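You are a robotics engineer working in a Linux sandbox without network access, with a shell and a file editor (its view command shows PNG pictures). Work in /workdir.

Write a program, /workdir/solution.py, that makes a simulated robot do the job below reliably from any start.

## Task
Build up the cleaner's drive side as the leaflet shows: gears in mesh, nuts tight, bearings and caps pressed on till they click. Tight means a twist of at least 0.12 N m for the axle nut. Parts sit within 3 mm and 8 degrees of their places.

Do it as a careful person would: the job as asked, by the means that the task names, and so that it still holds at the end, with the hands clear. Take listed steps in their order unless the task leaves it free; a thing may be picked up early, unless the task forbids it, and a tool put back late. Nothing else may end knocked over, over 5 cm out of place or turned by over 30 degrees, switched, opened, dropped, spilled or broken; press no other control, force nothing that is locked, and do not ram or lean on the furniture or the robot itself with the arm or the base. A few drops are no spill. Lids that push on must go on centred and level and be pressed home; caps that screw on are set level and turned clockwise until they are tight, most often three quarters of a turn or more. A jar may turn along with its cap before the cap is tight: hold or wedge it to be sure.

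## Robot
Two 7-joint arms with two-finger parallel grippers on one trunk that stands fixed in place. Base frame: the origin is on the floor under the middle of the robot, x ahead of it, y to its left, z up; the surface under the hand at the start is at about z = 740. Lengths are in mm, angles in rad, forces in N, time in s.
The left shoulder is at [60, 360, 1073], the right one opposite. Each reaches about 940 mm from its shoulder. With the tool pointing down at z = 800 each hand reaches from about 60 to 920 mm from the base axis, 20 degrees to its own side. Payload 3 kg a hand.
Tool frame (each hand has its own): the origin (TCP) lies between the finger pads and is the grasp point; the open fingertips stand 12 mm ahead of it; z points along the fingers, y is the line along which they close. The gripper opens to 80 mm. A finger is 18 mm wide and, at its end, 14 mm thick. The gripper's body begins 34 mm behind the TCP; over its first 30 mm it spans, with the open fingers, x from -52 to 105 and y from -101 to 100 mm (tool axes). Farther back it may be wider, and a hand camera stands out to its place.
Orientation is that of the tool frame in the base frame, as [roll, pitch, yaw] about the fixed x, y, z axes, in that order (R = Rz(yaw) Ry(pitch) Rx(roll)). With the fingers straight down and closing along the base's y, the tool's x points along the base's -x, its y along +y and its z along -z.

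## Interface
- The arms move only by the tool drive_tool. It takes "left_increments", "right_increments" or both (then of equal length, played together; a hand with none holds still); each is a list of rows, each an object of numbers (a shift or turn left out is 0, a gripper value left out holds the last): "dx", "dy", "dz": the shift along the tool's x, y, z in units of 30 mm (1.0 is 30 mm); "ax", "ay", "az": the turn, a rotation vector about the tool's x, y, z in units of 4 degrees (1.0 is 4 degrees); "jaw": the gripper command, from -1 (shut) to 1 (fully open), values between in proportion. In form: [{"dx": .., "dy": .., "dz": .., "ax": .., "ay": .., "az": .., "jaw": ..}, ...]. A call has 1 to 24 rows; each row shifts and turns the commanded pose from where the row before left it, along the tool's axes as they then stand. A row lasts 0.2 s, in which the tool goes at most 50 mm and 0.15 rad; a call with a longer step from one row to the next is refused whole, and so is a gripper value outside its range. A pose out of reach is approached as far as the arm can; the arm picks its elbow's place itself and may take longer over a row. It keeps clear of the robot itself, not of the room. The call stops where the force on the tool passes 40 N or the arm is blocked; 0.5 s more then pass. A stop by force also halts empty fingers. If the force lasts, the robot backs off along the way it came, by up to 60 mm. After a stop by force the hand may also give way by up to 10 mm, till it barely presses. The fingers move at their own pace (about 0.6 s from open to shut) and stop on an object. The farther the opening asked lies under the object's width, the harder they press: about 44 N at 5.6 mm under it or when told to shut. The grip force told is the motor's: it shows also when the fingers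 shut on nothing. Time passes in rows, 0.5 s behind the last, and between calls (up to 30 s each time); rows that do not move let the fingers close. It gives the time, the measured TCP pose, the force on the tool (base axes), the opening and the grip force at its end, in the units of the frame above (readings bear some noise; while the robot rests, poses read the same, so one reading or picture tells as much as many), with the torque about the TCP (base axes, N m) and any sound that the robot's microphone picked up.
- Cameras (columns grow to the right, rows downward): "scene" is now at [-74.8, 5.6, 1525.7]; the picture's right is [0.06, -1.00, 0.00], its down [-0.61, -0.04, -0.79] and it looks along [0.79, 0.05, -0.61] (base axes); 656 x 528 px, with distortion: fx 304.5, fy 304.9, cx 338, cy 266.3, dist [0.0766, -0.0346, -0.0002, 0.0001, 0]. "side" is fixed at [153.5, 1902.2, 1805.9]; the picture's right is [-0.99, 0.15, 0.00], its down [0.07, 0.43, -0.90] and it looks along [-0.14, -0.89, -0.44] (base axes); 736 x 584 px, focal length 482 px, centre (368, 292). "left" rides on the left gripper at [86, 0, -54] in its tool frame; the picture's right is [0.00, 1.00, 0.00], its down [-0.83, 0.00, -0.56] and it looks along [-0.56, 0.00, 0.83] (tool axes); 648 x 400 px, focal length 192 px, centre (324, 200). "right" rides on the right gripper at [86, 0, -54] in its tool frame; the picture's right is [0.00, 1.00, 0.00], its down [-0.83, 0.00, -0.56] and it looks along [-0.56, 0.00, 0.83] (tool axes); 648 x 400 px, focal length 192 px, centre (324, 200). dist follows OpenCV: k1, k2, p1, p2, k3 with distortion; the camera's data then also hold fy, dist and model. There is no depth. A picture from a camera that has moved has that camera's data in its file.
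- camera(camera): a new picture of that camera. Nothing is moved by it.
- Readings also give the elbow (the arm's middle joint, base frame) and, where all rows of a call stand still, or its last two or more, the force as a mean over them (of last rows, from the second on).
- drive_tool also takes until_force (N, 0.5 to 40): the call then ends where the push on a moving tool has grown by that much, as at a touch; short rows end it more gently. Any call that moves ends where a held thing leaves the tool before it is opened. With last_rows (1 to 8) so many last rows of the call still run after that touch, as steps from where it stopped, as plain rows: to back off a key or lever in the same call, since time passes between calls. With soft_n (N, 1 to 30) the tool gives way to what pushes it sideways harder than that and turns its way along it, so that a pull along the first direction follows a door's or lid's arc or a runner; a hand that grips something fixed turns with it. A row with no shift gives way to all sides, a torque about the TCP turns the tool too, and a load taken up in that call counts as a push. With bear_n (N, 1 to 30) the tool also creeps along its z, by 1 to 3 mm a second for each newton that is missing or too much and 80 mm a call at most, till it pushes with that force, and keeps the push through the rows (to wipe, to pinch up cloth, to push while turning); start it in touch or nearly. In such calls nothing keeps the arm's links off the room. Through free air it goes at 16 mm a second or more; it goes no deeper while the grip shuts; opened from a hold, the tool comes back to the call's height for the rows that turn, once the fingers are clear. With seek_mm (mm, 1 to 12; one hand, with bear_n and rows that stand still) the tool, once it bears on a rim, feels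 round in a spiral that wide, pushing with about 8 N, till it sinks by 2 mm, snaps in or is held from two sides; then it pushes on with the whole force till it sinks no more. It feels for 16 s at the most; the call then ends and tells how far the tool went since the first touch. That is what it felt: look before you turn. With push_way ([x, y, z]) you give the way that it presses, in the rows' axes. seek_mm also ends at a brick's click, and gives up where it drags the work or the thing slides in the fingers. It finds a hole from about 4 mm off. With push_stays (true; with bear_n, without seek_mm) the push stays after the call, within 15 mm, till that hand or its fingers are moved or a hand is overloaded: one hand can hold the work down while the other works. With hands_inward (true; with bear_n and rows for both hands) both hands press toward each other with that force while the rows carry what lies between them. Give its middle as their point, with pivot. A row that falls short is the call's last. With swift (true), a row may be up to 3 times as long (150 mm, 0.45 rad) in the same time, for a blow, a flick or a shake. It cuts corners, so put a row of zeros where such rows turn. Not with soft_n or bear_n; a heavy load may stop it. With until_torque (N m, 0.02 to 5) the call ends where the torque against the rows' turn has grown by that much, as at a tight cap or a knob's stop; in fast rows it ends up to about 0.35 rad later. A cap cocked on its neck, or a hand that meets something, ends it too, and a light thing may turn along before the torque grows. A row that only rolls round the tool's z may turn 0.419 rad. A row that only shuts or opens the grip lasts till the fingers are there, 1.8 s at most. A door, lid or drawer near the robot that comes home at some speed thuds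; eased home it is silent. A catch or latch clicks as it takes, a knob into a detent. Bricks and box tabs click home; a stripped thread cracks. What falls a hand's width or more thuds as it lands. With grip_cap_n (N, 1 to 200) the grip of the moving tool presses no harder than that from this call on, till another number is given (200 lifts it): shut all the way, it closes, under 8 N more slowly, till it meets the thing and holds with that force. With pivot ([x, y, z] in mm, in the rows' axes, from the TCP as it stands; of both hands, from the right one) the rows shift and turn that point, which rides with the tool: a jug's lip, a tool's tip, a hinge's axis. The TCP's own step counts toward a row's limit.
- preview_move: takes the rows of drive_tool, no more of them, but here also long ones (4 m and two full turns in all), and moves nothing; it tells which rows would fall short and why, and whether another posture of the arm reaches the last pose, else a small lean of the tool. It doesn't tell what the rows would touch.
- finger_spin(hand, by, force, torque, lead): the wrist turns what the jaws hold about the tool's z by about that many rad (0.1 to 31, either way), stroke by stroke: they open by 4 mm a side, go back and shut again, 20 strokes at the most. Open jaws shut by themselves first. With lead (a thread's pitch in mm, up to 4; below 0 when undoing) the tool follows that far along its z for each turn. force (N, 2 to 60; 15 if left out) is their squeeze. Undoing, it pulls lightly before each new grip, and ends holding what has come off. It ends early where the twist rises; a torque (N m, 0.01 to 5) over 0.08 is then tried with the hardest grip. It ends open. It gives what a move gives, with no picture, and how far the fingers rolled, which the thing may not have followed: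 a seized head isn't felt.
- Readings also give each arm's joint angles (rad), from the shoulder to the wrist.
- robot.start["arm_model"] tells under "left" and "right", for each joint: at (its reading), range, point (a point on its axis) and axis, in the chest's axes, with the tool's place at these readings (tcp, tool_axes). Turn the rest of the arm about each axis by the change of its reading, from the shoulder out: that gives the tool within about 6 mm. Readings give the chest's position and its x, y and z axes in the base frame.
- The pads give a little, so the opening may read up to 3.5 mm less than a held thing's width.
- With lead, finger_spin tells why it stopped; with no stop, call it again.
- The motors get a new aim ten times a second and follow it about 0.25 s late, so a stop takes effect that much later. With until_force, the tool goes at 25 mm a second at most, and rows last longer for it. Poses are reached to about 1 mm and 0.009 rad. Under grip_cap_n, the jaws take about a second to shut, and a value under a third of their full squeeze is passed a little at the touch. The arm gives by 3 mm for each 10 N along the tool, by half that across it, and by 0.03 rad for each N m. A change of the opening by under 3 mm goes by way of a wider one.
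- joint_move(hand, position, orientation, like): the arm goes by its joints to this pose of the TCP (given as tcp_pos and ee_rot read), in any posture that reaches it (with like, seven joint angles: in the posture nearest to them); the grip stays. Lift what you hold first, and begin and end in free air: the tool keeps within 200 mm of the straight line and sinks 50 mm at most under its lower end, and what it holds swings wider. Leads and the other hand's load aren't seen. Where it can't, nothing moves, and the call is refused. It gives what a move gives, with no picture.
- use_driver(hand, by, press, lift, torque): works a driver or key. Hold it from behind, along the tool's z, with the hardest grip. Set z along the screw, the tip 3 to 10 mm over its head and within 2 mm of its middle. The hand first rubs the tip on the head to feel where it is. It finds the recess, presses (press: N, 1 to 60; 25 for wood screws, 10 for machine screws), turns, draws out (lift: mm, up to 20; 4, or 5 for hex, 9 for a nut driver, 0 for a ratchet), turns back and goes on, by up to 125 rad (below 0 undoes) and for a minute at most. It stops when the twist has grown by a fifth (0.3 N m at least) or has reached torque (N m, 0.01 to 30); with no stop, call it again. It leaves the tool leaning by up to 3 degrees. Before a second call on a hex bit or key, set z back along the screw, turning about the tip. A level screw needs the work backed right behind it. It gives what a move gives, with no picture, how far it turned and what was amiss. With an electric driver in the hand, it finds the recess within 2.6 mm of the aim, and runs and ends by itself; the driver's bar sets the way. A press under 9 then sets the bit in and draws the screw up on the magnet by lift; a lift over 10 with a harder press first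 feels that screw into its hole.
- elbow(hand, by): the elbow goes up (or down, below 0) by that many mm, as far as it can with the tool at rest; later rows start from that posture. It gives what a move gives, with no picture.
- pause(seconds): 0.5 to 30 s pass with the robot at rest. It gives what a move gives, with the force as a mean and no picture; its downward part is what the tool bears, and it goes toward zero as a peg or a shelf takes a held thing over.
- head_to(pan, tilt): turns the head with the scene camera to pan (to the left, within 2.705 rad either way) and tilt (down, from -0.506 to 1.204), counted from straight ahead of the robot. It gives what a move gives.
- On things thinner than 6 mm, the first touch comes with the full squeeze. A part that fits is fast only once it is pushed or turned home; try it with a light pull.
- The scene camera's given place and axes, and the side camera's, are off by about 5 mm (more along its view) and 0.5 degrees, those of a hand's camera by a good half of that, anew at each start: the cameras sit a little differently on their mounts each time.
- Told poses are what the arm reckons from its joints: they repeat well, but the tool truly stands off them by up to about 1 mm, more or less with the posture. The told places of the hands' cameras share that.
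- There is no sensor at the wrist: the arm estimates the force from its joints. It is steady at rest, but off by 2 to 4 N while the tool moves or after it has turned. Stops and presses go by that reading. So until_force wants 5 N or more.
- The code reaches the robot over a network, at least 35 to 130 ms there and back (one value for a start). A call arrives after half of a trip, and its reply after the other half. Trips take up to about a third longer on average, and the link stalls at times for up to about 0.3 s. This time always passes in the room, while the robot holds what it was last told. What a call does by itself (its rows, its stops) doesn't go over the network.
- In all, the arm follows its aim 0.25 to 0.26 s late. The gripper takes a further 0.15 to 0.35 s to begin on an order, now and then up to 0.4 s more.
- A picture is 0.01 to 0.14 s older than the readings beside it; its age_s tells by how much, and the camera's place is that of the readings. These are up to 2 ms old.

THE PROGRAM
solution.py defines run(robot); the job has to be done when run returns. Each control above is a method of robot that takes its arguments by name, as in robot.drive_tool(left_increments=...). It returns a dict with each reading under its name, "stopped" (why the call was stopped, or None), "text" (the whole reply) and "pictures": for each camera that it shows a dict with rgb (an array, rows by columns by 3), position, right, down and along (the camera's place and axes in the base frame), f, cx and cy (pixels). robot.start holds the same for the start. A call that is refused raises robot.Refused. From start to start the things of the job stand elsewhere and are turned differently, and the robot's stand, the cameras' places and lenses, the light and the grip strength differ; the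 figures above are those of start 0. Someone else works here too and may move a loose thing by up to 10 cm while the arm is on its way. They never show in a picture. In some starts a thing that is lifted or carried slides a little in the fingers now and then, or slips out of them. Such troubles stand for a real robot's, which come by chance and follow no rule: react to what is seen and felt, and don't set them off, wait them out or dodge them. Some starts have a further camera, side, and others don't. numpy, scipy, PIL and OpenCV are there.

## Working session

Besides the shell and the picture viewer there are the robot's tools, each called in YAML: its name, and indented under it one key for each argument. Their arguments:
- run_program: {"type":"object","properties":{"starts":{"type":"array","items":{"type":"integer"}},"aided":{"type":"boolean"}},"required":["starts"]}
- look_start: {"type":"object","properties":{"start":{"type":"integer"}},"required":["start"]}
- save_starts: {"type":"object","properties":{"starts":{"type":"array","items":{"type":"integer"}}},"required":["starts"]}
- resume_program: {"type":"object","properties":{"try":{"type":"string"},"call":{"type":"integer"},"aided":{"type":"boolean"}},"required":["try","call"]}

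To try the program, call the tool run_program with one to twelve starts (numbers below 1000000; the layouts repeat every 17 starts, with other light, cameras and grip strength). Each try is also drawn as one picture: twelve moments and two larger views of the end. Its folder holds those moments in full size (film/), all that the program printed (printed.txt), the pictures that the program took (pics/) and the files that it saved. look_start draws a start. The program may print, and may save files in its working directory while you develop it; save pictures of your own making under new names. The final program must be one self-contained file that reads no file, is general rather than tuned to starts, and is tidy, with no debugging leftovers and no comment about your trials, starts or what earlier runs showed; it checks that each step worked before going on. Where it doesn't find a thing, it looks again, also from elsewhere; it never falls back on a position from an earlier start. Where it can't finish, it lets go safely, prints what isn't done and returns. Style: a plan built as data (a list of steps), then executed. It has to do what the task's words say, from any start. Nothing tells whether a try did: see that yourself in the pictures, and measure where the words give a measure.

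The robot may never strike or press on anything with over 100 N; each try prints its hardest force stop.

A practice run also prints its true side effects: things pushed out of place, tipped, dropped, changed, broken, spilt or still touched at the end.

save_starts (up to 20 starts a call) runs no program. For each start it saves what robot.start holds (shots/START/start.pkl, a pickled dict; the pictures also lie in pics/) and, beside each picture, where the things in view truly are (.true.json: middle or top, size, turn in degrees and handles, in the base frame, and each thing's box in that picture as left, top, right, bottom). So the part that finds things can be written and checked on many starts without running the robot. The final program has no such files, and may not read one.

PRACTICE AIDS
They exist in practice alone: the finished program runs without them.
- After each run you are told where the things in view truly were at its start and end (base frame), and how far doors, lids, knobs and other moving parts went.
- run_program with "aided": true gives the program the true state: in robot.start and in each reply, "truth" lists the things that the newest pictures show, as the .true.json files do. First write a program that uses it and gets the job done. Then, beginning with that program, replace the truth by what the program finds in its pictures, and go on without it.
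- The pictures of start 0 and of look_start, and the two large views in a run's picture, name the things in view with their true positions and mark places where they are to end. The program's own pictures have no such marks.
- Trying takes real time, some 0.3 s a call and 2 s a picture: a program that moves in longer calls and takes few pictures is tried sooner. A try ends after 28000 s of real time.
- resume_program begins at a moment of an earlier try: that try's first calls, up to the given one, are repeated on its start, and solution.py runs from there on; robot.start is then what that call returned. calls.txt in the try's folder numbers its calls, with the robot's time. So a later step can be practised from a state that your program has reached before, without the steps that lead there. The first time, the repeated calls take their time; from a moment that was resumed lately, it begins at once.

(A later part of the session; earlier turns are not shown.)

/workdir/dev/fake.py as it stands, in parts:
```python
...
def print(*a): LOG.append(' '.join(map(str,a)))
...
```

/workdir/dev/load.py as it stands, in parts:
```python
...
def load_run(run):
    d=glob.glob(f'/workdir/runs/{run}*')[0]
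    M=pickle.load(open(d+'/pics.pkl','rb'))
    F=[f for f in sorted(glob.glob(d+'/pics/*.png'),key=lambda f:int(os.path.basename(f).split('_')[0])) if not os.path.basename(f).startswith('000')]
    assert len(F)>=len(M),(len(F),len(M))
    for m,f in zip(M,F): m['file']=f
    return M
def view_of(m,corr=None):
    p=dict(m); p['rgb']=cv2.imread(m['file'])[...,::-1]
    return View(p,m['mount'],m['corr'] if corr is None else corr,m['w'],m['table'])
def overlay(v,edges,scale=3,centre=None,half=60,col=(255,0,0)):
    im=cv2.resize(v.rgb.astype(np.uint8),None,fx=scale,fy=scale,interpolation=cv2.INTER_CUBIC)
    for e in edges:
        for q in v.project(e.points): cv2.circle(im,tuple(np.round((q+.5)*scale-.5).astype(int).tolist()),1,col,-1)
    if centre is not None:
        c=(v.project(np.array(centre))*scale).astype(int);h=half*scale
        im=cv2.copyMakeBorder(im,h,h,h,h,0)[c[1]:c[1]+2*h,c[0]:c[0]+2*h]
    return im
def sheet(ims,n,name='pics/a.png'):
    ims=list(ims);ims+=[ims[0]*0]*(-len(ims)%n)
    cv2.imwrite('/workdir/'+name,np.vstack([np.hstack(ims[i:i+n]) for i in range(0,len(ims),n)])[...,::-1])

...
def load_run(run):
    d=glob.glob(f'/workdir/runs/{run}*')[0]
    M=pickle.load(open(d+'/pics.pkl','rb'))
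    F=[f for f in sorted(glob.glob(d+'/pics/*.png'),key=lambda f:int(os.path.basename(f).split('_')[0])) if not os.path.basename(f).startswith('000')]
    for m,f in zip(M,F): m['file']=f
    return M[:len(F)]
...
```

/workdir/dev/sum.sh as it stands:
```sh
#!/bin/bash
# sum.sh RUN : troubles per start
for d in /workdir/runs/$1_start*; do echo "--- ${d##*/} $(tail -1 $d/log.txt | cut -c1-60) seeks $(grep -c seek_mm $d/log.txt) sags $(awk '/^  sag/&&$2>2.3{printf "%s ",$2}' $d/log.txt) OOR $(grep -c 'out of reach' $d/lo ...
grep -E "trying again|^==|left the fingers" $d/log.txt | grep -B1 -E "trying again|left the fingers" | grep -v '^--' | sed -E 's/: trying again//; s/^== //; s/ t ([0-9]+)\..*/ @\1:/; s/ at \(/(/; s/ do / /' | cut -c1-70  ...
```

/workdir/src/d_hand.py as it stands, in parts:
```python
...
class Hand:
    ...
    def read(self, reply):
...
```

run_program:
  starts: [218,219,220,225,226,229]
  aided: true

```text
start 218: the program ran to its end; ended at 691 s after 313 calls; force stops 0; side effects: none; picture: runs/022_start218/film.png
truly, at the start (base frame, mm): cleaner side frame middle [764.0, -41.0, 776.0], turned -90.0 degrees; white pinion middle [863.0, -30.0, 746.0], turned 162.0 degrees; large idler gear middle [640.0, 25.0, 746.0], turned -112.0 degrees; small idler gear middle [610.0, 266.0, 746.0], turned 165.0 degrees; axle spacer middle [700.0, 315.0, 744.0], turned -59.0 degrees; drive wheel middle [794.0, 212.0, 761.0], turned 168.0 degrees; bumper roller middle [692.0, 216.0, 749.0], turned 98.0 degrees; axle spacer middle [716.0, -417.0, 744.0], turned 117.0 degrees; drive wheel middle [760.0, -312.0, 761.0], turned 95.0 degrees; bumper roller middle [633.0, -429.0, 749.0], turned -89.0 degrees; gear cover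 middle [606.0, -218.0, 751.0], turned 93.0 degrees; sealed bearing middle [893.0, 127.0, 744.0], turned -147.0 degrees; axle nut middle [629.0, 150.0, 747.0], turned -70.0 degrees; sealed bearing middle [886.0, -217.0, 744.0], turned 161.0 degrees; axle nut middle [883.0, -152.0, 747.0], turned -151.0 degrees; push cap middle [684.0, -284.0, 746.0], turned 105.0 degrees
truly, at the end (base frame, mm): cleaner side frame middle [725.0, -59.0, 776.0], turned -90.0 degrees; white pinion middle [764.0, -37.0, 759.0], turned -57.0 degrees; large idler gear middle [600.0, 31.0, 746.0], turned -112.0 degrees; small idler gear middle [610.0, 266.0, 746.0], turned 165.0 degrees; axle spacer middle [724.0, 32.0, 755.0], turned -28.0 degrees; drive wheel middle [794.0, 212.0, 761.0], turned 168.0 degrees; bumper roller middle [692.0, 216.0, 749.0], turned 98.0 degrees; axle spacer middle [726.0, -150.0, 755.0], turned 118.0 degrees; drive wheel middle [830.0, -381.0, 761.0], turned 95.0 degrees; bumper roller middle [633.0, -429.0, 749.0], turned -89.0 degrees; gear cover middle [606.0, -218.0, 751.0], turned 93.0 degrees; sealed bearing middle [721.0, 159.0, 744.0], turned -146.0 degrees; axle nut middle [629.0, 150.0, 747.0], turned -70.0 degrees; sealed bearing middle [811.0, -229.0, 744.0], turned 162.0 degrees; axle nut middle [612.0, -119.0, 747.0], turned -151.0 degrees; push cap middle [684.0, -284.0, 746.0], turned 105.0 degrees
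Not done: stray
Not done: stray pinion

start 219: the program ran to its end; ended at 683 s after 345 calls; force stops 0; side effects: none; picture: runs/022_start219/film.png
truly, at the start (base frame, mm): cleaner side frame middle [795.0, -82.0, 776.0], turned -90.0 degrees; white pinion middle [545.0, -65.0, 746.0], turned 33.0 degrees; large idler gear middle [635.0, -206.0, 746.0], turned -112.0 degrees; small idler gear middle [557.0, -172.0, 746.0], turned -172.0 degrees; axle spacer middle [680.0, 176.0, 744.0], turned -32.0 degrees; drive wheel middle [944.0, 253.0, 761.0], turned 66.0 degrees; bumper roller middle [783.0, 262.0, 749.0], turned 33.0 degrees; axle spacer middle [901.0, -121.0, 744.0], turned 132.0 degrees; drive wheel middle [872.0, -370.0, 761.0], turned -61.0 degrees; bumper roller middle [691.0, -348.0, 749.0], turned 100.0 degrees; gear cover middle [642.0, -68.0, 751.0], turned -103.0 degrees; sealed bearing middle [786.0, 420.0, 744.0], turned -37.0 degrees; axle nut middle [740.0, 187.0, 747.0], turned -4.0 degrees; sealed bearing middle [595.0, -479.0, 744.0], turned 66.0 degrees; axle nut middle [713.0, -469.0, 747.0], turned 41.0 degrees; push cap middle [540.0, -405.0, 746.0], turned 71.0 degrees
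truly, at the end (base frame, mm): cleaner side frame middle [742.0, -104.0, 776.0], turned -88.0 degrees; white pinion middle [742.0, -109.0, 765.0], turned 92.0 degrees; large idler gear middle [741.0, -68.0, 765.0], turned 135.0 degrees; small idler gear middle [743.0, -144.0, 765.0], turned -147.0 degrees; drive wheel middle [739.0, -13.0, 780.0], turned 63.0 degrees; bumper roller middle [783.0, 262.0, 749.0], turned 33.0 degrees; drive wheel middle [745.0, -195.0, 780.0], turned -54.0 degrees; bumper roller middle [691.0, -348.0, 749.0], turned 100.0 degrees; gear cover middle [599.0, 30.0, 751.0], turned -103.0 degrees; sealed bearing middle [739.0, -13.0, 800.0], turned 45.0 degrees; axle nut middle [740.0, 187.0, 747.0], turned -4.0 degrees; sealed bearing middle [745.0, -195.0, 800.0], turned 69.0 degrees; axle nut middle [765.0, -295.0, 750.0], turned 25.0 degrees; push cap middle [540.0, -405.0, 746.0], turned 71.0 degrees; push cap middle [680.0, 316.0, 746.0], turned -101.0 degrees; push cap middle [634.0, -361.0, 746.0], turned 87.0 degrees
Not done: stray
Not done: stray nut

start 220: the program ran to its end; ended at 1309 s after 517 calls; force stops 0; side effects: none; picture: runs/022_start220/film.png
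truly, at the start (base frame, mm): cleaner side frame middle [770.0, 65.0, 776.0], turned -90.0 degrees; white pinion middle [599.0, 149.0, 746.0], turned -1.0 degrees; large idler gear middle [639.0, -255.0, 746.0], turned 83.0 degrees; small idler gear middle [606.0, 350.0, 746.0], turned 68.0 degrees; axle spacer middle [710.0, 297.0, 744.0], turned -134.0 degrees; drive wheel middle [824.0, 356.0, 761.0], turned -90.0 degrees; bumper roller middle [725.0, 348.0, 749.0], turned 65.0 degrees; axle spacer middle [632.0, -51.0, 744.0], turned -25.0 degrees; drive wheel middle [791.0, -210.0, 761.0], turned -145.0 degrees; bumper roller middle [572.0, -140.0, 749.0], turned -126.0 degrees; gear cover middle [902.0, 155.0, 751.0], turned 157.0 degrees; sealed bearing middle [885.0, 465.0, 744.0], turned -162.0 degrees; axle nut middle [706.0, 434.0, 747.0], turned 118.0 degrees; sealed bearing middle [865.0, -78.0, 744.0], turned 63.0 degrees; axle nut middle [627.0, -347.0, 747.0], turned 81.0 degrees; push cap middle [830.0, -308.0, 746.0], turned -60.0 degrees
truly, at the end (base frame, mm): cleaner side frame middle [728.0, 83.0, 776.0], turned -90.0 degrees; white pinion middle [728.0, 79.0, 765.0], turned -30.0 degrees; large idler gear middle [729.0, 119.0, 765.0], turned -30.0 degrees; small idler gear middle [728.0, 43.0, 765.0], turned -57.0 degrees; drive wheel middle [729.0, 175.0, 780.0], turned -86.0 degrees; bumper roller middle [729.0, 246.0, 763.0], turned -26.0 degrees; drive wheel middle [728.0, -7.0, 780.0], turned -136.0 degrees; bumper roller middle [728.0, -79.0, 763.0], turned -37.0 degrees; gear cover middle [728.0, 78.0, 787.0], turned 90.0 degrees; sealed bearing middle [729.0, 175.0, 800.0], turned 177.0 degrees; axle nut middle [729.0, 174.0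, 812.0], turned -98.0 degrees; sealed bearing middle [728.0, -7.0, 800.0], turned 135.0 degrees; axle nut middle [728.0, -7.0, 812.0], turned -176.0 degrees; push cap middle [830.0, -308.0, 746.0], turned -60.0 degrees; push cap middle [728.0, 201.0, 789.0], turned 168.0 degrees; push cap middle [728.0, -80.0, 779.0], turned -137.0 degrees
Not done: stray
Not done: stray cap

start 225: the program ran to its end; ended at 10093 s after 1503 calls; force stops 0; side effects: none; picture: runs/022_start225/film.png
truly, at the start (base frame, mm): cleaner side frame middle [841.0, -68.0, 776.0], turned -93.0 degrees; white pinion middle [649.0, -138.0, 746.0], turned 40.0 degrees; large idler gear middle [606.0, -270.0, 746.0], turned -42.0 degrees; small idler gear middle [642.0, 95.0, 746.0], turned 123.0 degrees; axle spacer middle [725.0, 387.0, 744.0], turned 122.0 degrees; drive wheel middle [788.0, 213.0, 761.0], turned 72.0 degrees; bumper roller middle [600.0, 164.0, 749.0], turned -83.0 degrees; axle spacer middle [540.0, -122.0, 744.0], turned 51.0 degrees; drive wheel middle [780.0, -325.0, 761.0], turned -95.0 degrees; bumper roller middle [686.0, -339.0, 749.0], turned -10.0 degrees; gear cover middle [623.0, -20.0, 751.0], turned -98.0 degrees; sealed bearing middle [820.0, 328.0, 744.0], turned -3.0 degrees; axle nut middle [652.0, 356.0, 747.0], turned -122.0 degrees; sealed bearing middle [664.0, -421.0, 744.0], turned -160.0 degrees; axle nut middle [887.0, -447.0, 747.0], turned -29.0 degrees; push cap middle [748.0, -431.0, 746.0], turned -91.0 degrees
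truly, at the end (base frame, mm): cleaner side frame middle [738.0, -112.0, 776.0], turned -98.0 degrees; white pinion middle [738.0, -117.0, 765.0], turned 72.0 degrees; large idler gear middle [743.0, -77.0, 765.0], turned -26.0 degrees; small idler gear middle [733.0, -152.0, 765.0], turned -120.0 degrees; drive wheel middle [751.0, -22.0, 780.0], turned 86.0 degrees; bumper roller middle [600.0, 164.0, 749.0], turned -83.0 degrees; drive wheel middle [726.0, -202.0, 780.0], turned -108.0 degrees; bumper roller middle [686.0, -339.0, 749.0], turned -10.0 degrees; gear cover middle [600.0, -10.0, 751.0], turned -98.0 degrees; sealed bearing middle [751.0, -22.0, 800.0], turned -18.0 degrees; axle nut middle [726.0, -202.0, 812.0], turned 24.0 degrees; sealed bearing middle [726.0, -202.0, 800.0], turned -172.0 degrees; axle nut middle [722.0, 35.0, 758.0], turned 13.0 degrees; push cap middle [748.0, -431.0, 746.0], turned -91.0 degrees; push cap middle [616.0, 288.0, 746.0], turned 79.0 degrees; push cap middle [628.0, -201.0, 746.0], turned -25.0 degrees
Not done: nut at (-90.9, 0)

start 226: the program ran to its end; ended at 1428 s after 638 calls; force stops 0; side effects: drive wheel is still touched; picture: runs/022_start226/film.png
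truly, at the start (base frame, mm): cleaner side frame middle [856.0, 12.0, 776.0], turned 86.0 degrees; white pinion middle [703.0, -266.0, 746.0], turned -111.0 degrees; large idler gear middle [723.0, -172.0, 746.0], turned 113.0 degrees; small idler gear middle [578.0, 139.0, 746.0], turned -177.0 degrees; axle spacer middle [606.0, 233.0, 744.0], turned -172.0 degrees; drive wheel middle [800.0, 413.0, 761.0], turned 76.0 degrees; bumper roller middle [593.0, 362.0, 749.0], turned 159.0 degrees; axle spacer middle [729.0, -403.0, 744.0], turned 156.0 degrees; drive wheel middle [844.0, -418.0, 761.0], turned -128.0 degrees; bumper roller middle [797.0, -287.0, 749.0], turned 61.0 degrees; gear cover middle [625.0, -21.0, 751.0], turned -69.0 degrees; sealed bearing middle [727.0, -40.0, 744.0], turned 73.0 degrees; axle nut middle [642.0, 162.0, 747.0], turned 171.0 degrees; sealed bearing middle [640.0, -538.0, 744.0], turned 166.0 degrees; axle nut middle [682.0, -350.0, 747.0], turned -63.0 degrees; push cap middle [749.0, -515.0, 746.0], turned 131.0 degrees
truly, at the end (base frame, mm): cleaner side frame middle [753.0, 148.0, 776.0], turned 84.0 degrees; white pinion middle [753.0, 153.0, 765.0], turned 145.0 degrees; large idler gear middle [749.0, 112.0, 765.0], turned -86.0 degrees; small idler gear middle [757.0, 188.0, 765.0], turned 117.0 degrees; drive wheel middle [762.0, 238.0, 780.0], turned 70.0 degrees; bumper roller middle [593.0, 362.0, 749.0], turned 159.0 degrees; axle spacer middle [744.0, 57.0, 755.0], turned 171.0 degrees; drive wheel middle [661.0, -55.0, 766.0], turned -113.0 degrees; bumper roller middle [797.0, -287.0, 749.0], turned 61.0 degrees; gear cover middle [620.0, -10.0, 751.0], turned -61.0 degrees; sealed bearing middle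 [694.0, -77.0, 744.0], turned 74.0 degrees; axle nut middle [642.0, 162.0, 747.0], turned 171.0 degrees; sealed bearing middle [640.0, -538.0, 744.0], turned 166.0 degrees; axle nut middle [682.0, -350.0, 747.0], turned -63.0 degrees; push cap middle [749.0, -515.0, 746.0], turned 131.0 degrees; push cap middle [586.0, 64.0, 746.0], turned 149.0 degrees
Not done: wheel at (-90.9, 0)

start 229: the program ran to its end; ended at 629 s after 297 calls; force stops 0; side effects: none; picture: runs/022_start229/film.png
truly, at the start (base frame, mm): cleaner side frame middle [774.0, 55.0, 776.0], turned -89.0 degrees; white pinion middle [659.0, 80.0, 746.0], turned 131.0 degrees; large idler gear middle [654.0, 163.0, 746.0], turned 173.0 degrees; small idler gear middle [767.0, 296.0, 746.0], turned -105.0 degrees; axle spacer middle [597.0, 26.0, 744.0], turned -44.0 degrees; drive wheel middle [912.0, 428.0, 761.0], turned -148.0 degrees; bumper roller middle [644.0, 302.0, 749.0], turned 167.0 degrees; axle spacer middle [693.0, -278.0, 744.0], turned 158.0 degrees; drive wheel middle [810.0, -230.0, 761.0], turned -90.0 degrees; bumper roller middle [854.0, -324.0, 749.0], turned 11.0 degrees; gear cover middle [895.0, -84.0, 751.0], turned -180.0 degrees; sealed bearing middle [643.0, 234.0, 744.0], turned 37.0 degrees; axle nut middle [628.0, 376.0, 747.0], turned 117.0 degrees; sealed bearing middle [698.0, -340.0, 744.0], turned -119.0 degrees; axle nut middle [634.0, -219.0, 747.0], turned 119.0 degrees; push cap middle [688.0, -227.0, 746.0], turned -174.0 degrees
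truly, at the end (base frame, mm): cleaner side frame middle [725.0, 56.0, 776.0], turned -90.0 degrees; white pinion middle [725.0, 50.0, 765.0], turned 90.0 degrees; large idler gear middle [725.0, 91.0, 765.0], turned 170.0 degrees; small idler gear middle [725.0, 15.0, 765.0], turned -124.0 degrees; axle spacer middle [725.0, 146.0, 755.0], turned -43.0 degrees; drive wheel middle [811.0, 431.0, 761.0], turned -148.0 degrees; bumper roller middle [644.0, 302.0, 749.0], turned 167.0 degrees; axle spacer middle [725.0, -35.0, 755.0], turned 157.0 degrees; drive wheel middle [767.0, -126.0, 770.0], turned -97.0 degrees; bumper roller middle [854.0, -324.0, 749.0], turned 11.0 degrees; gear cover middle [591.0, -120.0, 751.0], turned 180.0 degrees; sealed bearing middle [643.0, 234.0, 744.0], turned 37.0 degrees; axle nut middle [628.0, 376.0, 747.0], turned 117.0 degrees; sealed bearing middle [698.0, -340.0, 744.0], turned -119.0 degrees; axle nut middle [634.0, -219.0, 747.0], turned 119.0 degrees; push cap middle [688.0, -227.0, 746.0], turned -174.0 degrees
Not done: stray
Not done: stray wheel
```

```bash
cd /workdir; pkill -f mon.sh; sort -k2 -n /tmp/mon.txt | tail -2; sort -k3 -n /tmp/mon.txt | tail -1; for d in runs/022*; do echo "## $d"; grep -E "^FIRST|^INJECTED|^TRUTH" $d/log.txt | sed -E "s/'(box|name|handles)': (\[[^]]*\]|'[^']*'),? ?//g; s/ +/ /g; s/\.0//g" | cut -c1-210; done; dev/sum.sh 022 500 | sed 's/: the [a-z ]* slipped from the fingers//g'
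```

```text
11:54:38 2143 0.17
11:55:18 2253 0.30
11:34:37 1387 1.39
## runs/022_start218
FIRST 0
INJECTED drop at [ 729.9 -287.6 67.8] row 5
TRUTH spacer [{'centre': [723, -358, 744], 'size': [18, 18, 8], 'yaw': 117, 'tilt': 0, 'foot_top_z': [740, 748]}]
INJECTED drop at [711.4 273.7 39.2] row 1
TRUTH spacer [{'centre': [701, 309, 744], 'size': [18, 18, 8], 'yaw': -58, 'tilt': 0, 'foot_top_z': [740, 748]}]
INJECTED drop at [764.6 -24.6 88.3] row 7
TRUTH pinion [{'centre': [764, -37, 759], 'size': [34, 34, 12], 'yaw': -57, 'tilt': 172, 'foot_top_z': [750, 768]}]
## runs/022_start219
FIRST 9
INJECTED drop at [ 789.8 -222.8 84.5] row 11
TRUTH nut [{'centre': [765, -295, 750], 'size': [28, 26, 15], 'yaw': 25, 'tilt': 28, 'foot_top_z': [735, 765]}]
## runs/022_start220
FIRST 14
INJECTED drop at [ 793.6 -286.7 40.3] row 2
TRUTH cap [{'centre': [830, -308, 746], 'size': [17, 17, 12], 'yaw': -60, 'tilt': 0, 'foot_top_z': [740, 752]}]
INJECTED drop at [708.8 194.9 105.9] row 6
TRUTH cap []
## runs/022_start225
FIRST 9
INJECTED drop at [ 778.9 -215.8 127.2] row 7
TRUTH nut [{'centre': [793, -298, 747], 'size': [28, 26, 15], 'yaw': 156, 'tilt': 180, 'foot_top_z': [740, 755]}]
INJECTED drop at [ 775. -213.8 78.2] row 3
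TRUTH nut [{'centre': [727, -205, 812], 'size': [28, 26, 15], 'yaw': 25, 'tilt': 0, 'foot_top_z': [805, 820]}, {'centre': [804, -286, 747], 'size': [28, 26, 15], 'yaw': -63, 'tilt': 180, 'foot_top_z': [740, 755
## runs/022_start226
FIRST 7
## runs/022_start229
FIRST 5
INJECTED drop at [773.4 -66. 144.5] row 5
TRUTH wheel [{'centre': [767, -126, 770], 'size': [92, 92, 43], 'yaw': -97, 'tilt': 17, 'foot_top_z': [732, 808]}]
--- 022_start218 Not done: stray pinion seeks 1 sags  OOR 0 stops 0
--- 022_start219 Not done: stray nut seeks 3 sags  OOR 0 stops 0
--- 022_start220 Not done: stray cap seeks 5 sags  OOR 0 stops 0
--- 022_start225 Not done: nut at (-90.9, 0) seeks 3 sags  OOR 0 stops 0
14 nut(90.9, 0) @675: the nut did not go home 15 nut(90.9, 0) @1264: the nut did not go home 16 nut(90.9, 0) @1841: the nut did not go home 17 nut(90.9, 0) @2474: the nut did not go home 18 nut(90.9, 0) @3111: the nut did not go home 19 nut(90.9, 0) @3758: the nut did not go home 20 nut(90.9, 0) @4395: the nut did not go home 23 nut(-90.9, 0) @5401: the nut did not go home 24 nut(-90.9, 0) @5993: the nut did not go home 25 nut(-90.9, 0) @6576: the nut did not go home 26 nut(-90.9, 0) @7212: the 
--- 022_start226 Not done: wheel at (-90.9, 0) seeks 1 sags  OOR 0 stops 0
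9 wheel(90.9, 0) @532 10 wheel(90.9, 0) @592 12 wheel(-90.9, 0) @706 13 wheel(-90.9, 0) @808: the fingers met something on their way to the wheel 14 wheel(-90.9, 0) @898: the fingers met something on their way to the wheel 15 wheel(-90.9, 0) @949: the fingers met something on their way to the wheel 16 wheel(-90.9, 0) @1024: the fingers met something on their way to the wheel 17 wheel(-90.9
--- 022_start229 Not done: stray wheel seeks 1 sags  OOR 0 stops 0
3 fetch_far_parts @243: the roller is not where it was 4 fetch_far_parts @276: the roller is not where it was 
```

```bash
cd /workdir
cat > /tmp/p.py <<'E'
exec(open('/workdir/dev/load.py').read())
ims=[]
for run,c,h in (('022_start218',(764,-37,759),45),('022_start219',(765,-295,750),45),('022_start220',(728,201,789),45),('022_start225',(793,-298,747),45),('022_start229',(767,-126,770),75)):
    M=load_run(run); idx=[i for i,m in enumerate(M) if m['who']=='look_at<drop' and not m['load']]
    idx=idx[:4] if '225' in run else idx[-4:]
    row=[cv2.resize(overlay(view_of(M[i]),[],4,c,h),(240,240),interpolation=cv2.INTER_AREA) for i in idx]
    print(run,idx); ims+=row
sheet(ims,4)
E
python3 /tmp/p.py; awk '/^== 9 /,/^== 14 /' runs/022_start226/log.txt | grep -B3 -E "slipped|met some" | grep -vE "^--|pic |station|pattern" | sed -E 's/ q \[[^]]*\]//; s/ +/ /g; s/; the commanded.*//' | cut -c1-170; tail -8 runs/022_start226/log.txt | sed -E 's/ q \[[^]]*\]//; s/ +/ /g' | cut -c1-170
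```

```text
022_start218 [61, 62, 63, 64]
022_start219 [55, 56, 57, 58]
022_start220 [86, 87, 88, 89]
 l 542.3 [800.6 413.5 60.85] [83.7 0. ] f [-0.7, -0.3, -2.1] w 37.8 
 l 544.4 [777.8 337.8 101.15] [84.5 0. ] f [-2.4, -0.4, -0.8] w 0.0 stopped in row 8 (left hand): the held thing left the tool
the wheel slipped from the fingers: trying again
 l 616.6 [800.1 414. 46.75] [-55. 0.] f [-1.8, -1.4, 1.4] w 38.2 
 gripped [ 0.31 -0.17 46.75] 38.2
 l 618.5 [800.4 413.8 60.95] [-55. 0.] f [-1.0, 2.8, 0.7] w 0.0 stopped in row 2 (left hand): the held thing left the tool
the wheel slipped from the fingers: trying again
 l 763.7 [ 629.7 -140.7 61.45] [29.6 0. ] f [0.2, 1.1, -0.5] w 38.2 
 l 766.6 [731.3 3.7 130.45] [34.4 0. ] f [3.6, 2.6, 0.9] w 0.0 stopped in row 12 (left hand): the held thing left the tool
the wheel slipped from the fingers: trying again
 pick wheel left [670.3 -67.4] -6.8 cost 0.16784147588227283
 l 893.9 [670.6 -67.4 60.45] [23.2 0. ] f [3.2, 2.7, 1.1] w 49.6 
 l 895.4 [671.9 -67.8 51.95] [23.2 0. ] f [-0.7, -0.4, 5.2] w 49.8 {'until_force': 10} 
the fingers met something on their way to the wheel: trying again
 seen [('cap', 732.0, -160.0, 0.81), ('wheel', 664.0, -53.0, 0.5)]
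 pinned wheel [664.7 -53.13] [ 0.7 -0.13] 0.47
 pattern 8 -3.2 0.011
 pick wheel left [664.7 -53.13] -3.2 cost 0.35823938517472875
 l 1426.3 [664.9 -53.2 61.25] [6.8 0. ] f [0.7, 0.0, 1.0] w 49.0 
 l 1427.7 [664.3 -55.5 51.05] [6.8 0. ] f [-3.4, -1.4, 7.2] w 49.4 {'until_force': 10} 
the fingers met something on their way to the wheel: trying again
Not done: wheel at (-90.9, 0)Traceback (most recent call last):
  File "/tmp/p.py", line 6, in <module>
    row=[cv2.resize(overlay(view_of(M[i]),[],4,c,h),(240,240),interpolation=cv2.INTER_AREA) for i in idx]
         ~~~~~~~~~~^^^^^^^^^^^^^^^^^^^^^^^^^^^^^^^^^^^^^^^^^^^^^^^^^^^^^^^^^^^^^^^^^^^^^^^^
cv2.error: OpenCV(4.12.0) /io/opencv/modules/imgproc/src/resize.cpp:4208: error: (-215:Assertion failed) !ssize.empty() in function 'resize'
```

View /workdir/pics/a.png

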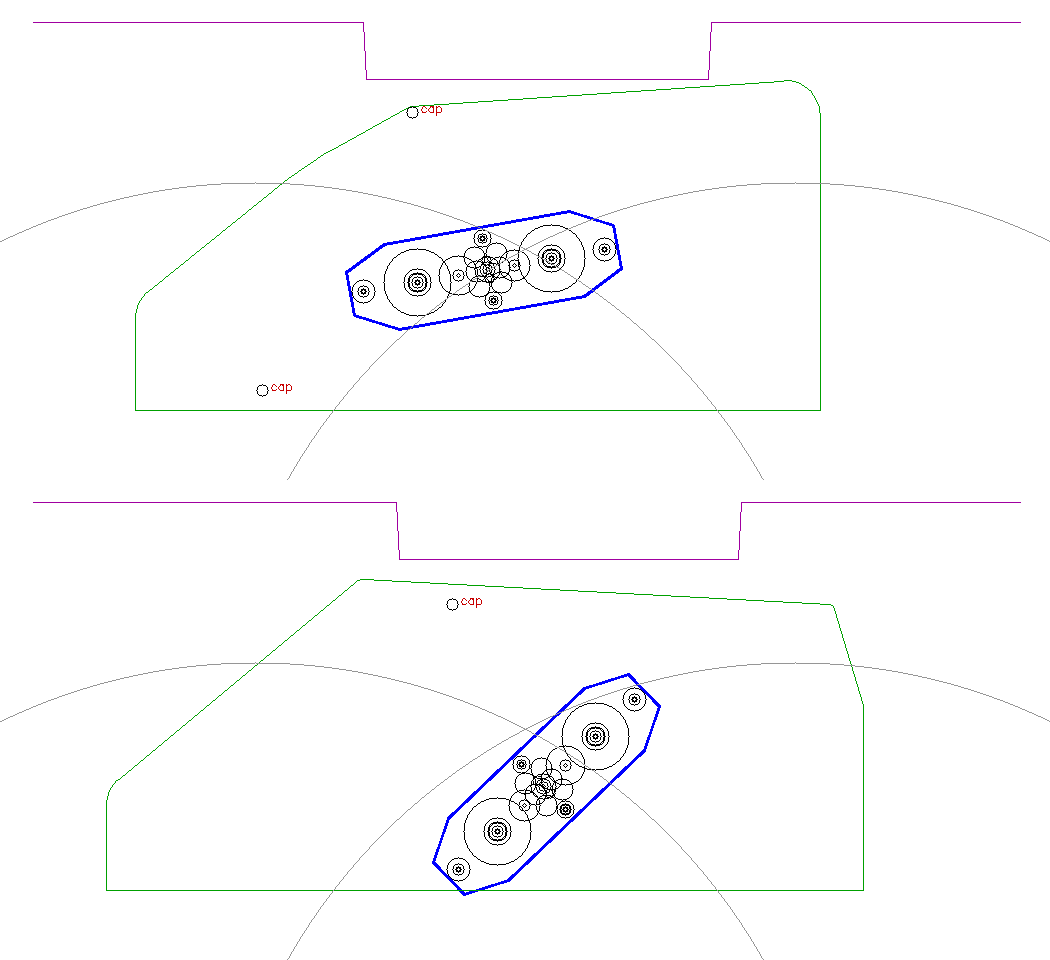

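```bash
cd /workdir && for d in runs/022*; do echo $d $(ls $d/pics/*.png | wc -l) $(grep -c "^  pic " $d/log.txt); done; grep -n -E "look_at<drop|TRUTH|INJ" runs/022_start225/log.txt | cut -c1-50 | head -16 | tr '\n' ';'
cat > /tmp/p.py <<'E'
exec(open('/workdir/dev/load.py').read())
ims=[]
for run,c,h in (('022_start218',(764,-37,759),45),('022_start219',(765,-295,750),45),('022_start220',(728,201,789),45),('022_start225',(793,-298,747),45),('022_start229',(767,-126,770),75)):
    M=load_run(run); idx=[i for i,m in enumerate(M) if m['who']=='look_at<drop' and not m['load']]
    idx=idx[:4] if '225' in run else idx[-4:]
    for i in idx:
        o=overlay(view_of(M[i]),[],4,c,h)
        ims.append(cv2.resize(o,(250,250),interpolation=cv2.INTER_AREA) if o.size else np.zeros((250,250,3),np.uint8))
sheet(ims,4)
E
python3 /tmp/p.py
```

```text
runs/022_start218 77 73
runs/022_start219 71 67
runs/022_start220 102 98
runs/022_start225 267 263
runs/022_start226 154 150
runs/022_start229 63 59
460:INJECTED drop at [ 778.9 -215.8  127.2] row 7;463:  pic 54 look_at<drop;467:  pic 55 look_at<drop;469:  pic 56 look_at<drop;471:  pic 57 look_at<drop;472:TRUTH nut [{'name': 'axle nut', 'centre': [793;1167:INJECTED drop at [ 775.  -213.8   78.2] row 3;1171:  pic 147 look_at<drop;1173:  pic 148 look_at<drop;1177:  pic 149 look_at<drop;1179:  pic 150 look_at<drop;1180:TRUTH nut [{'name': 'axle nut', 'centre': [72;
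```

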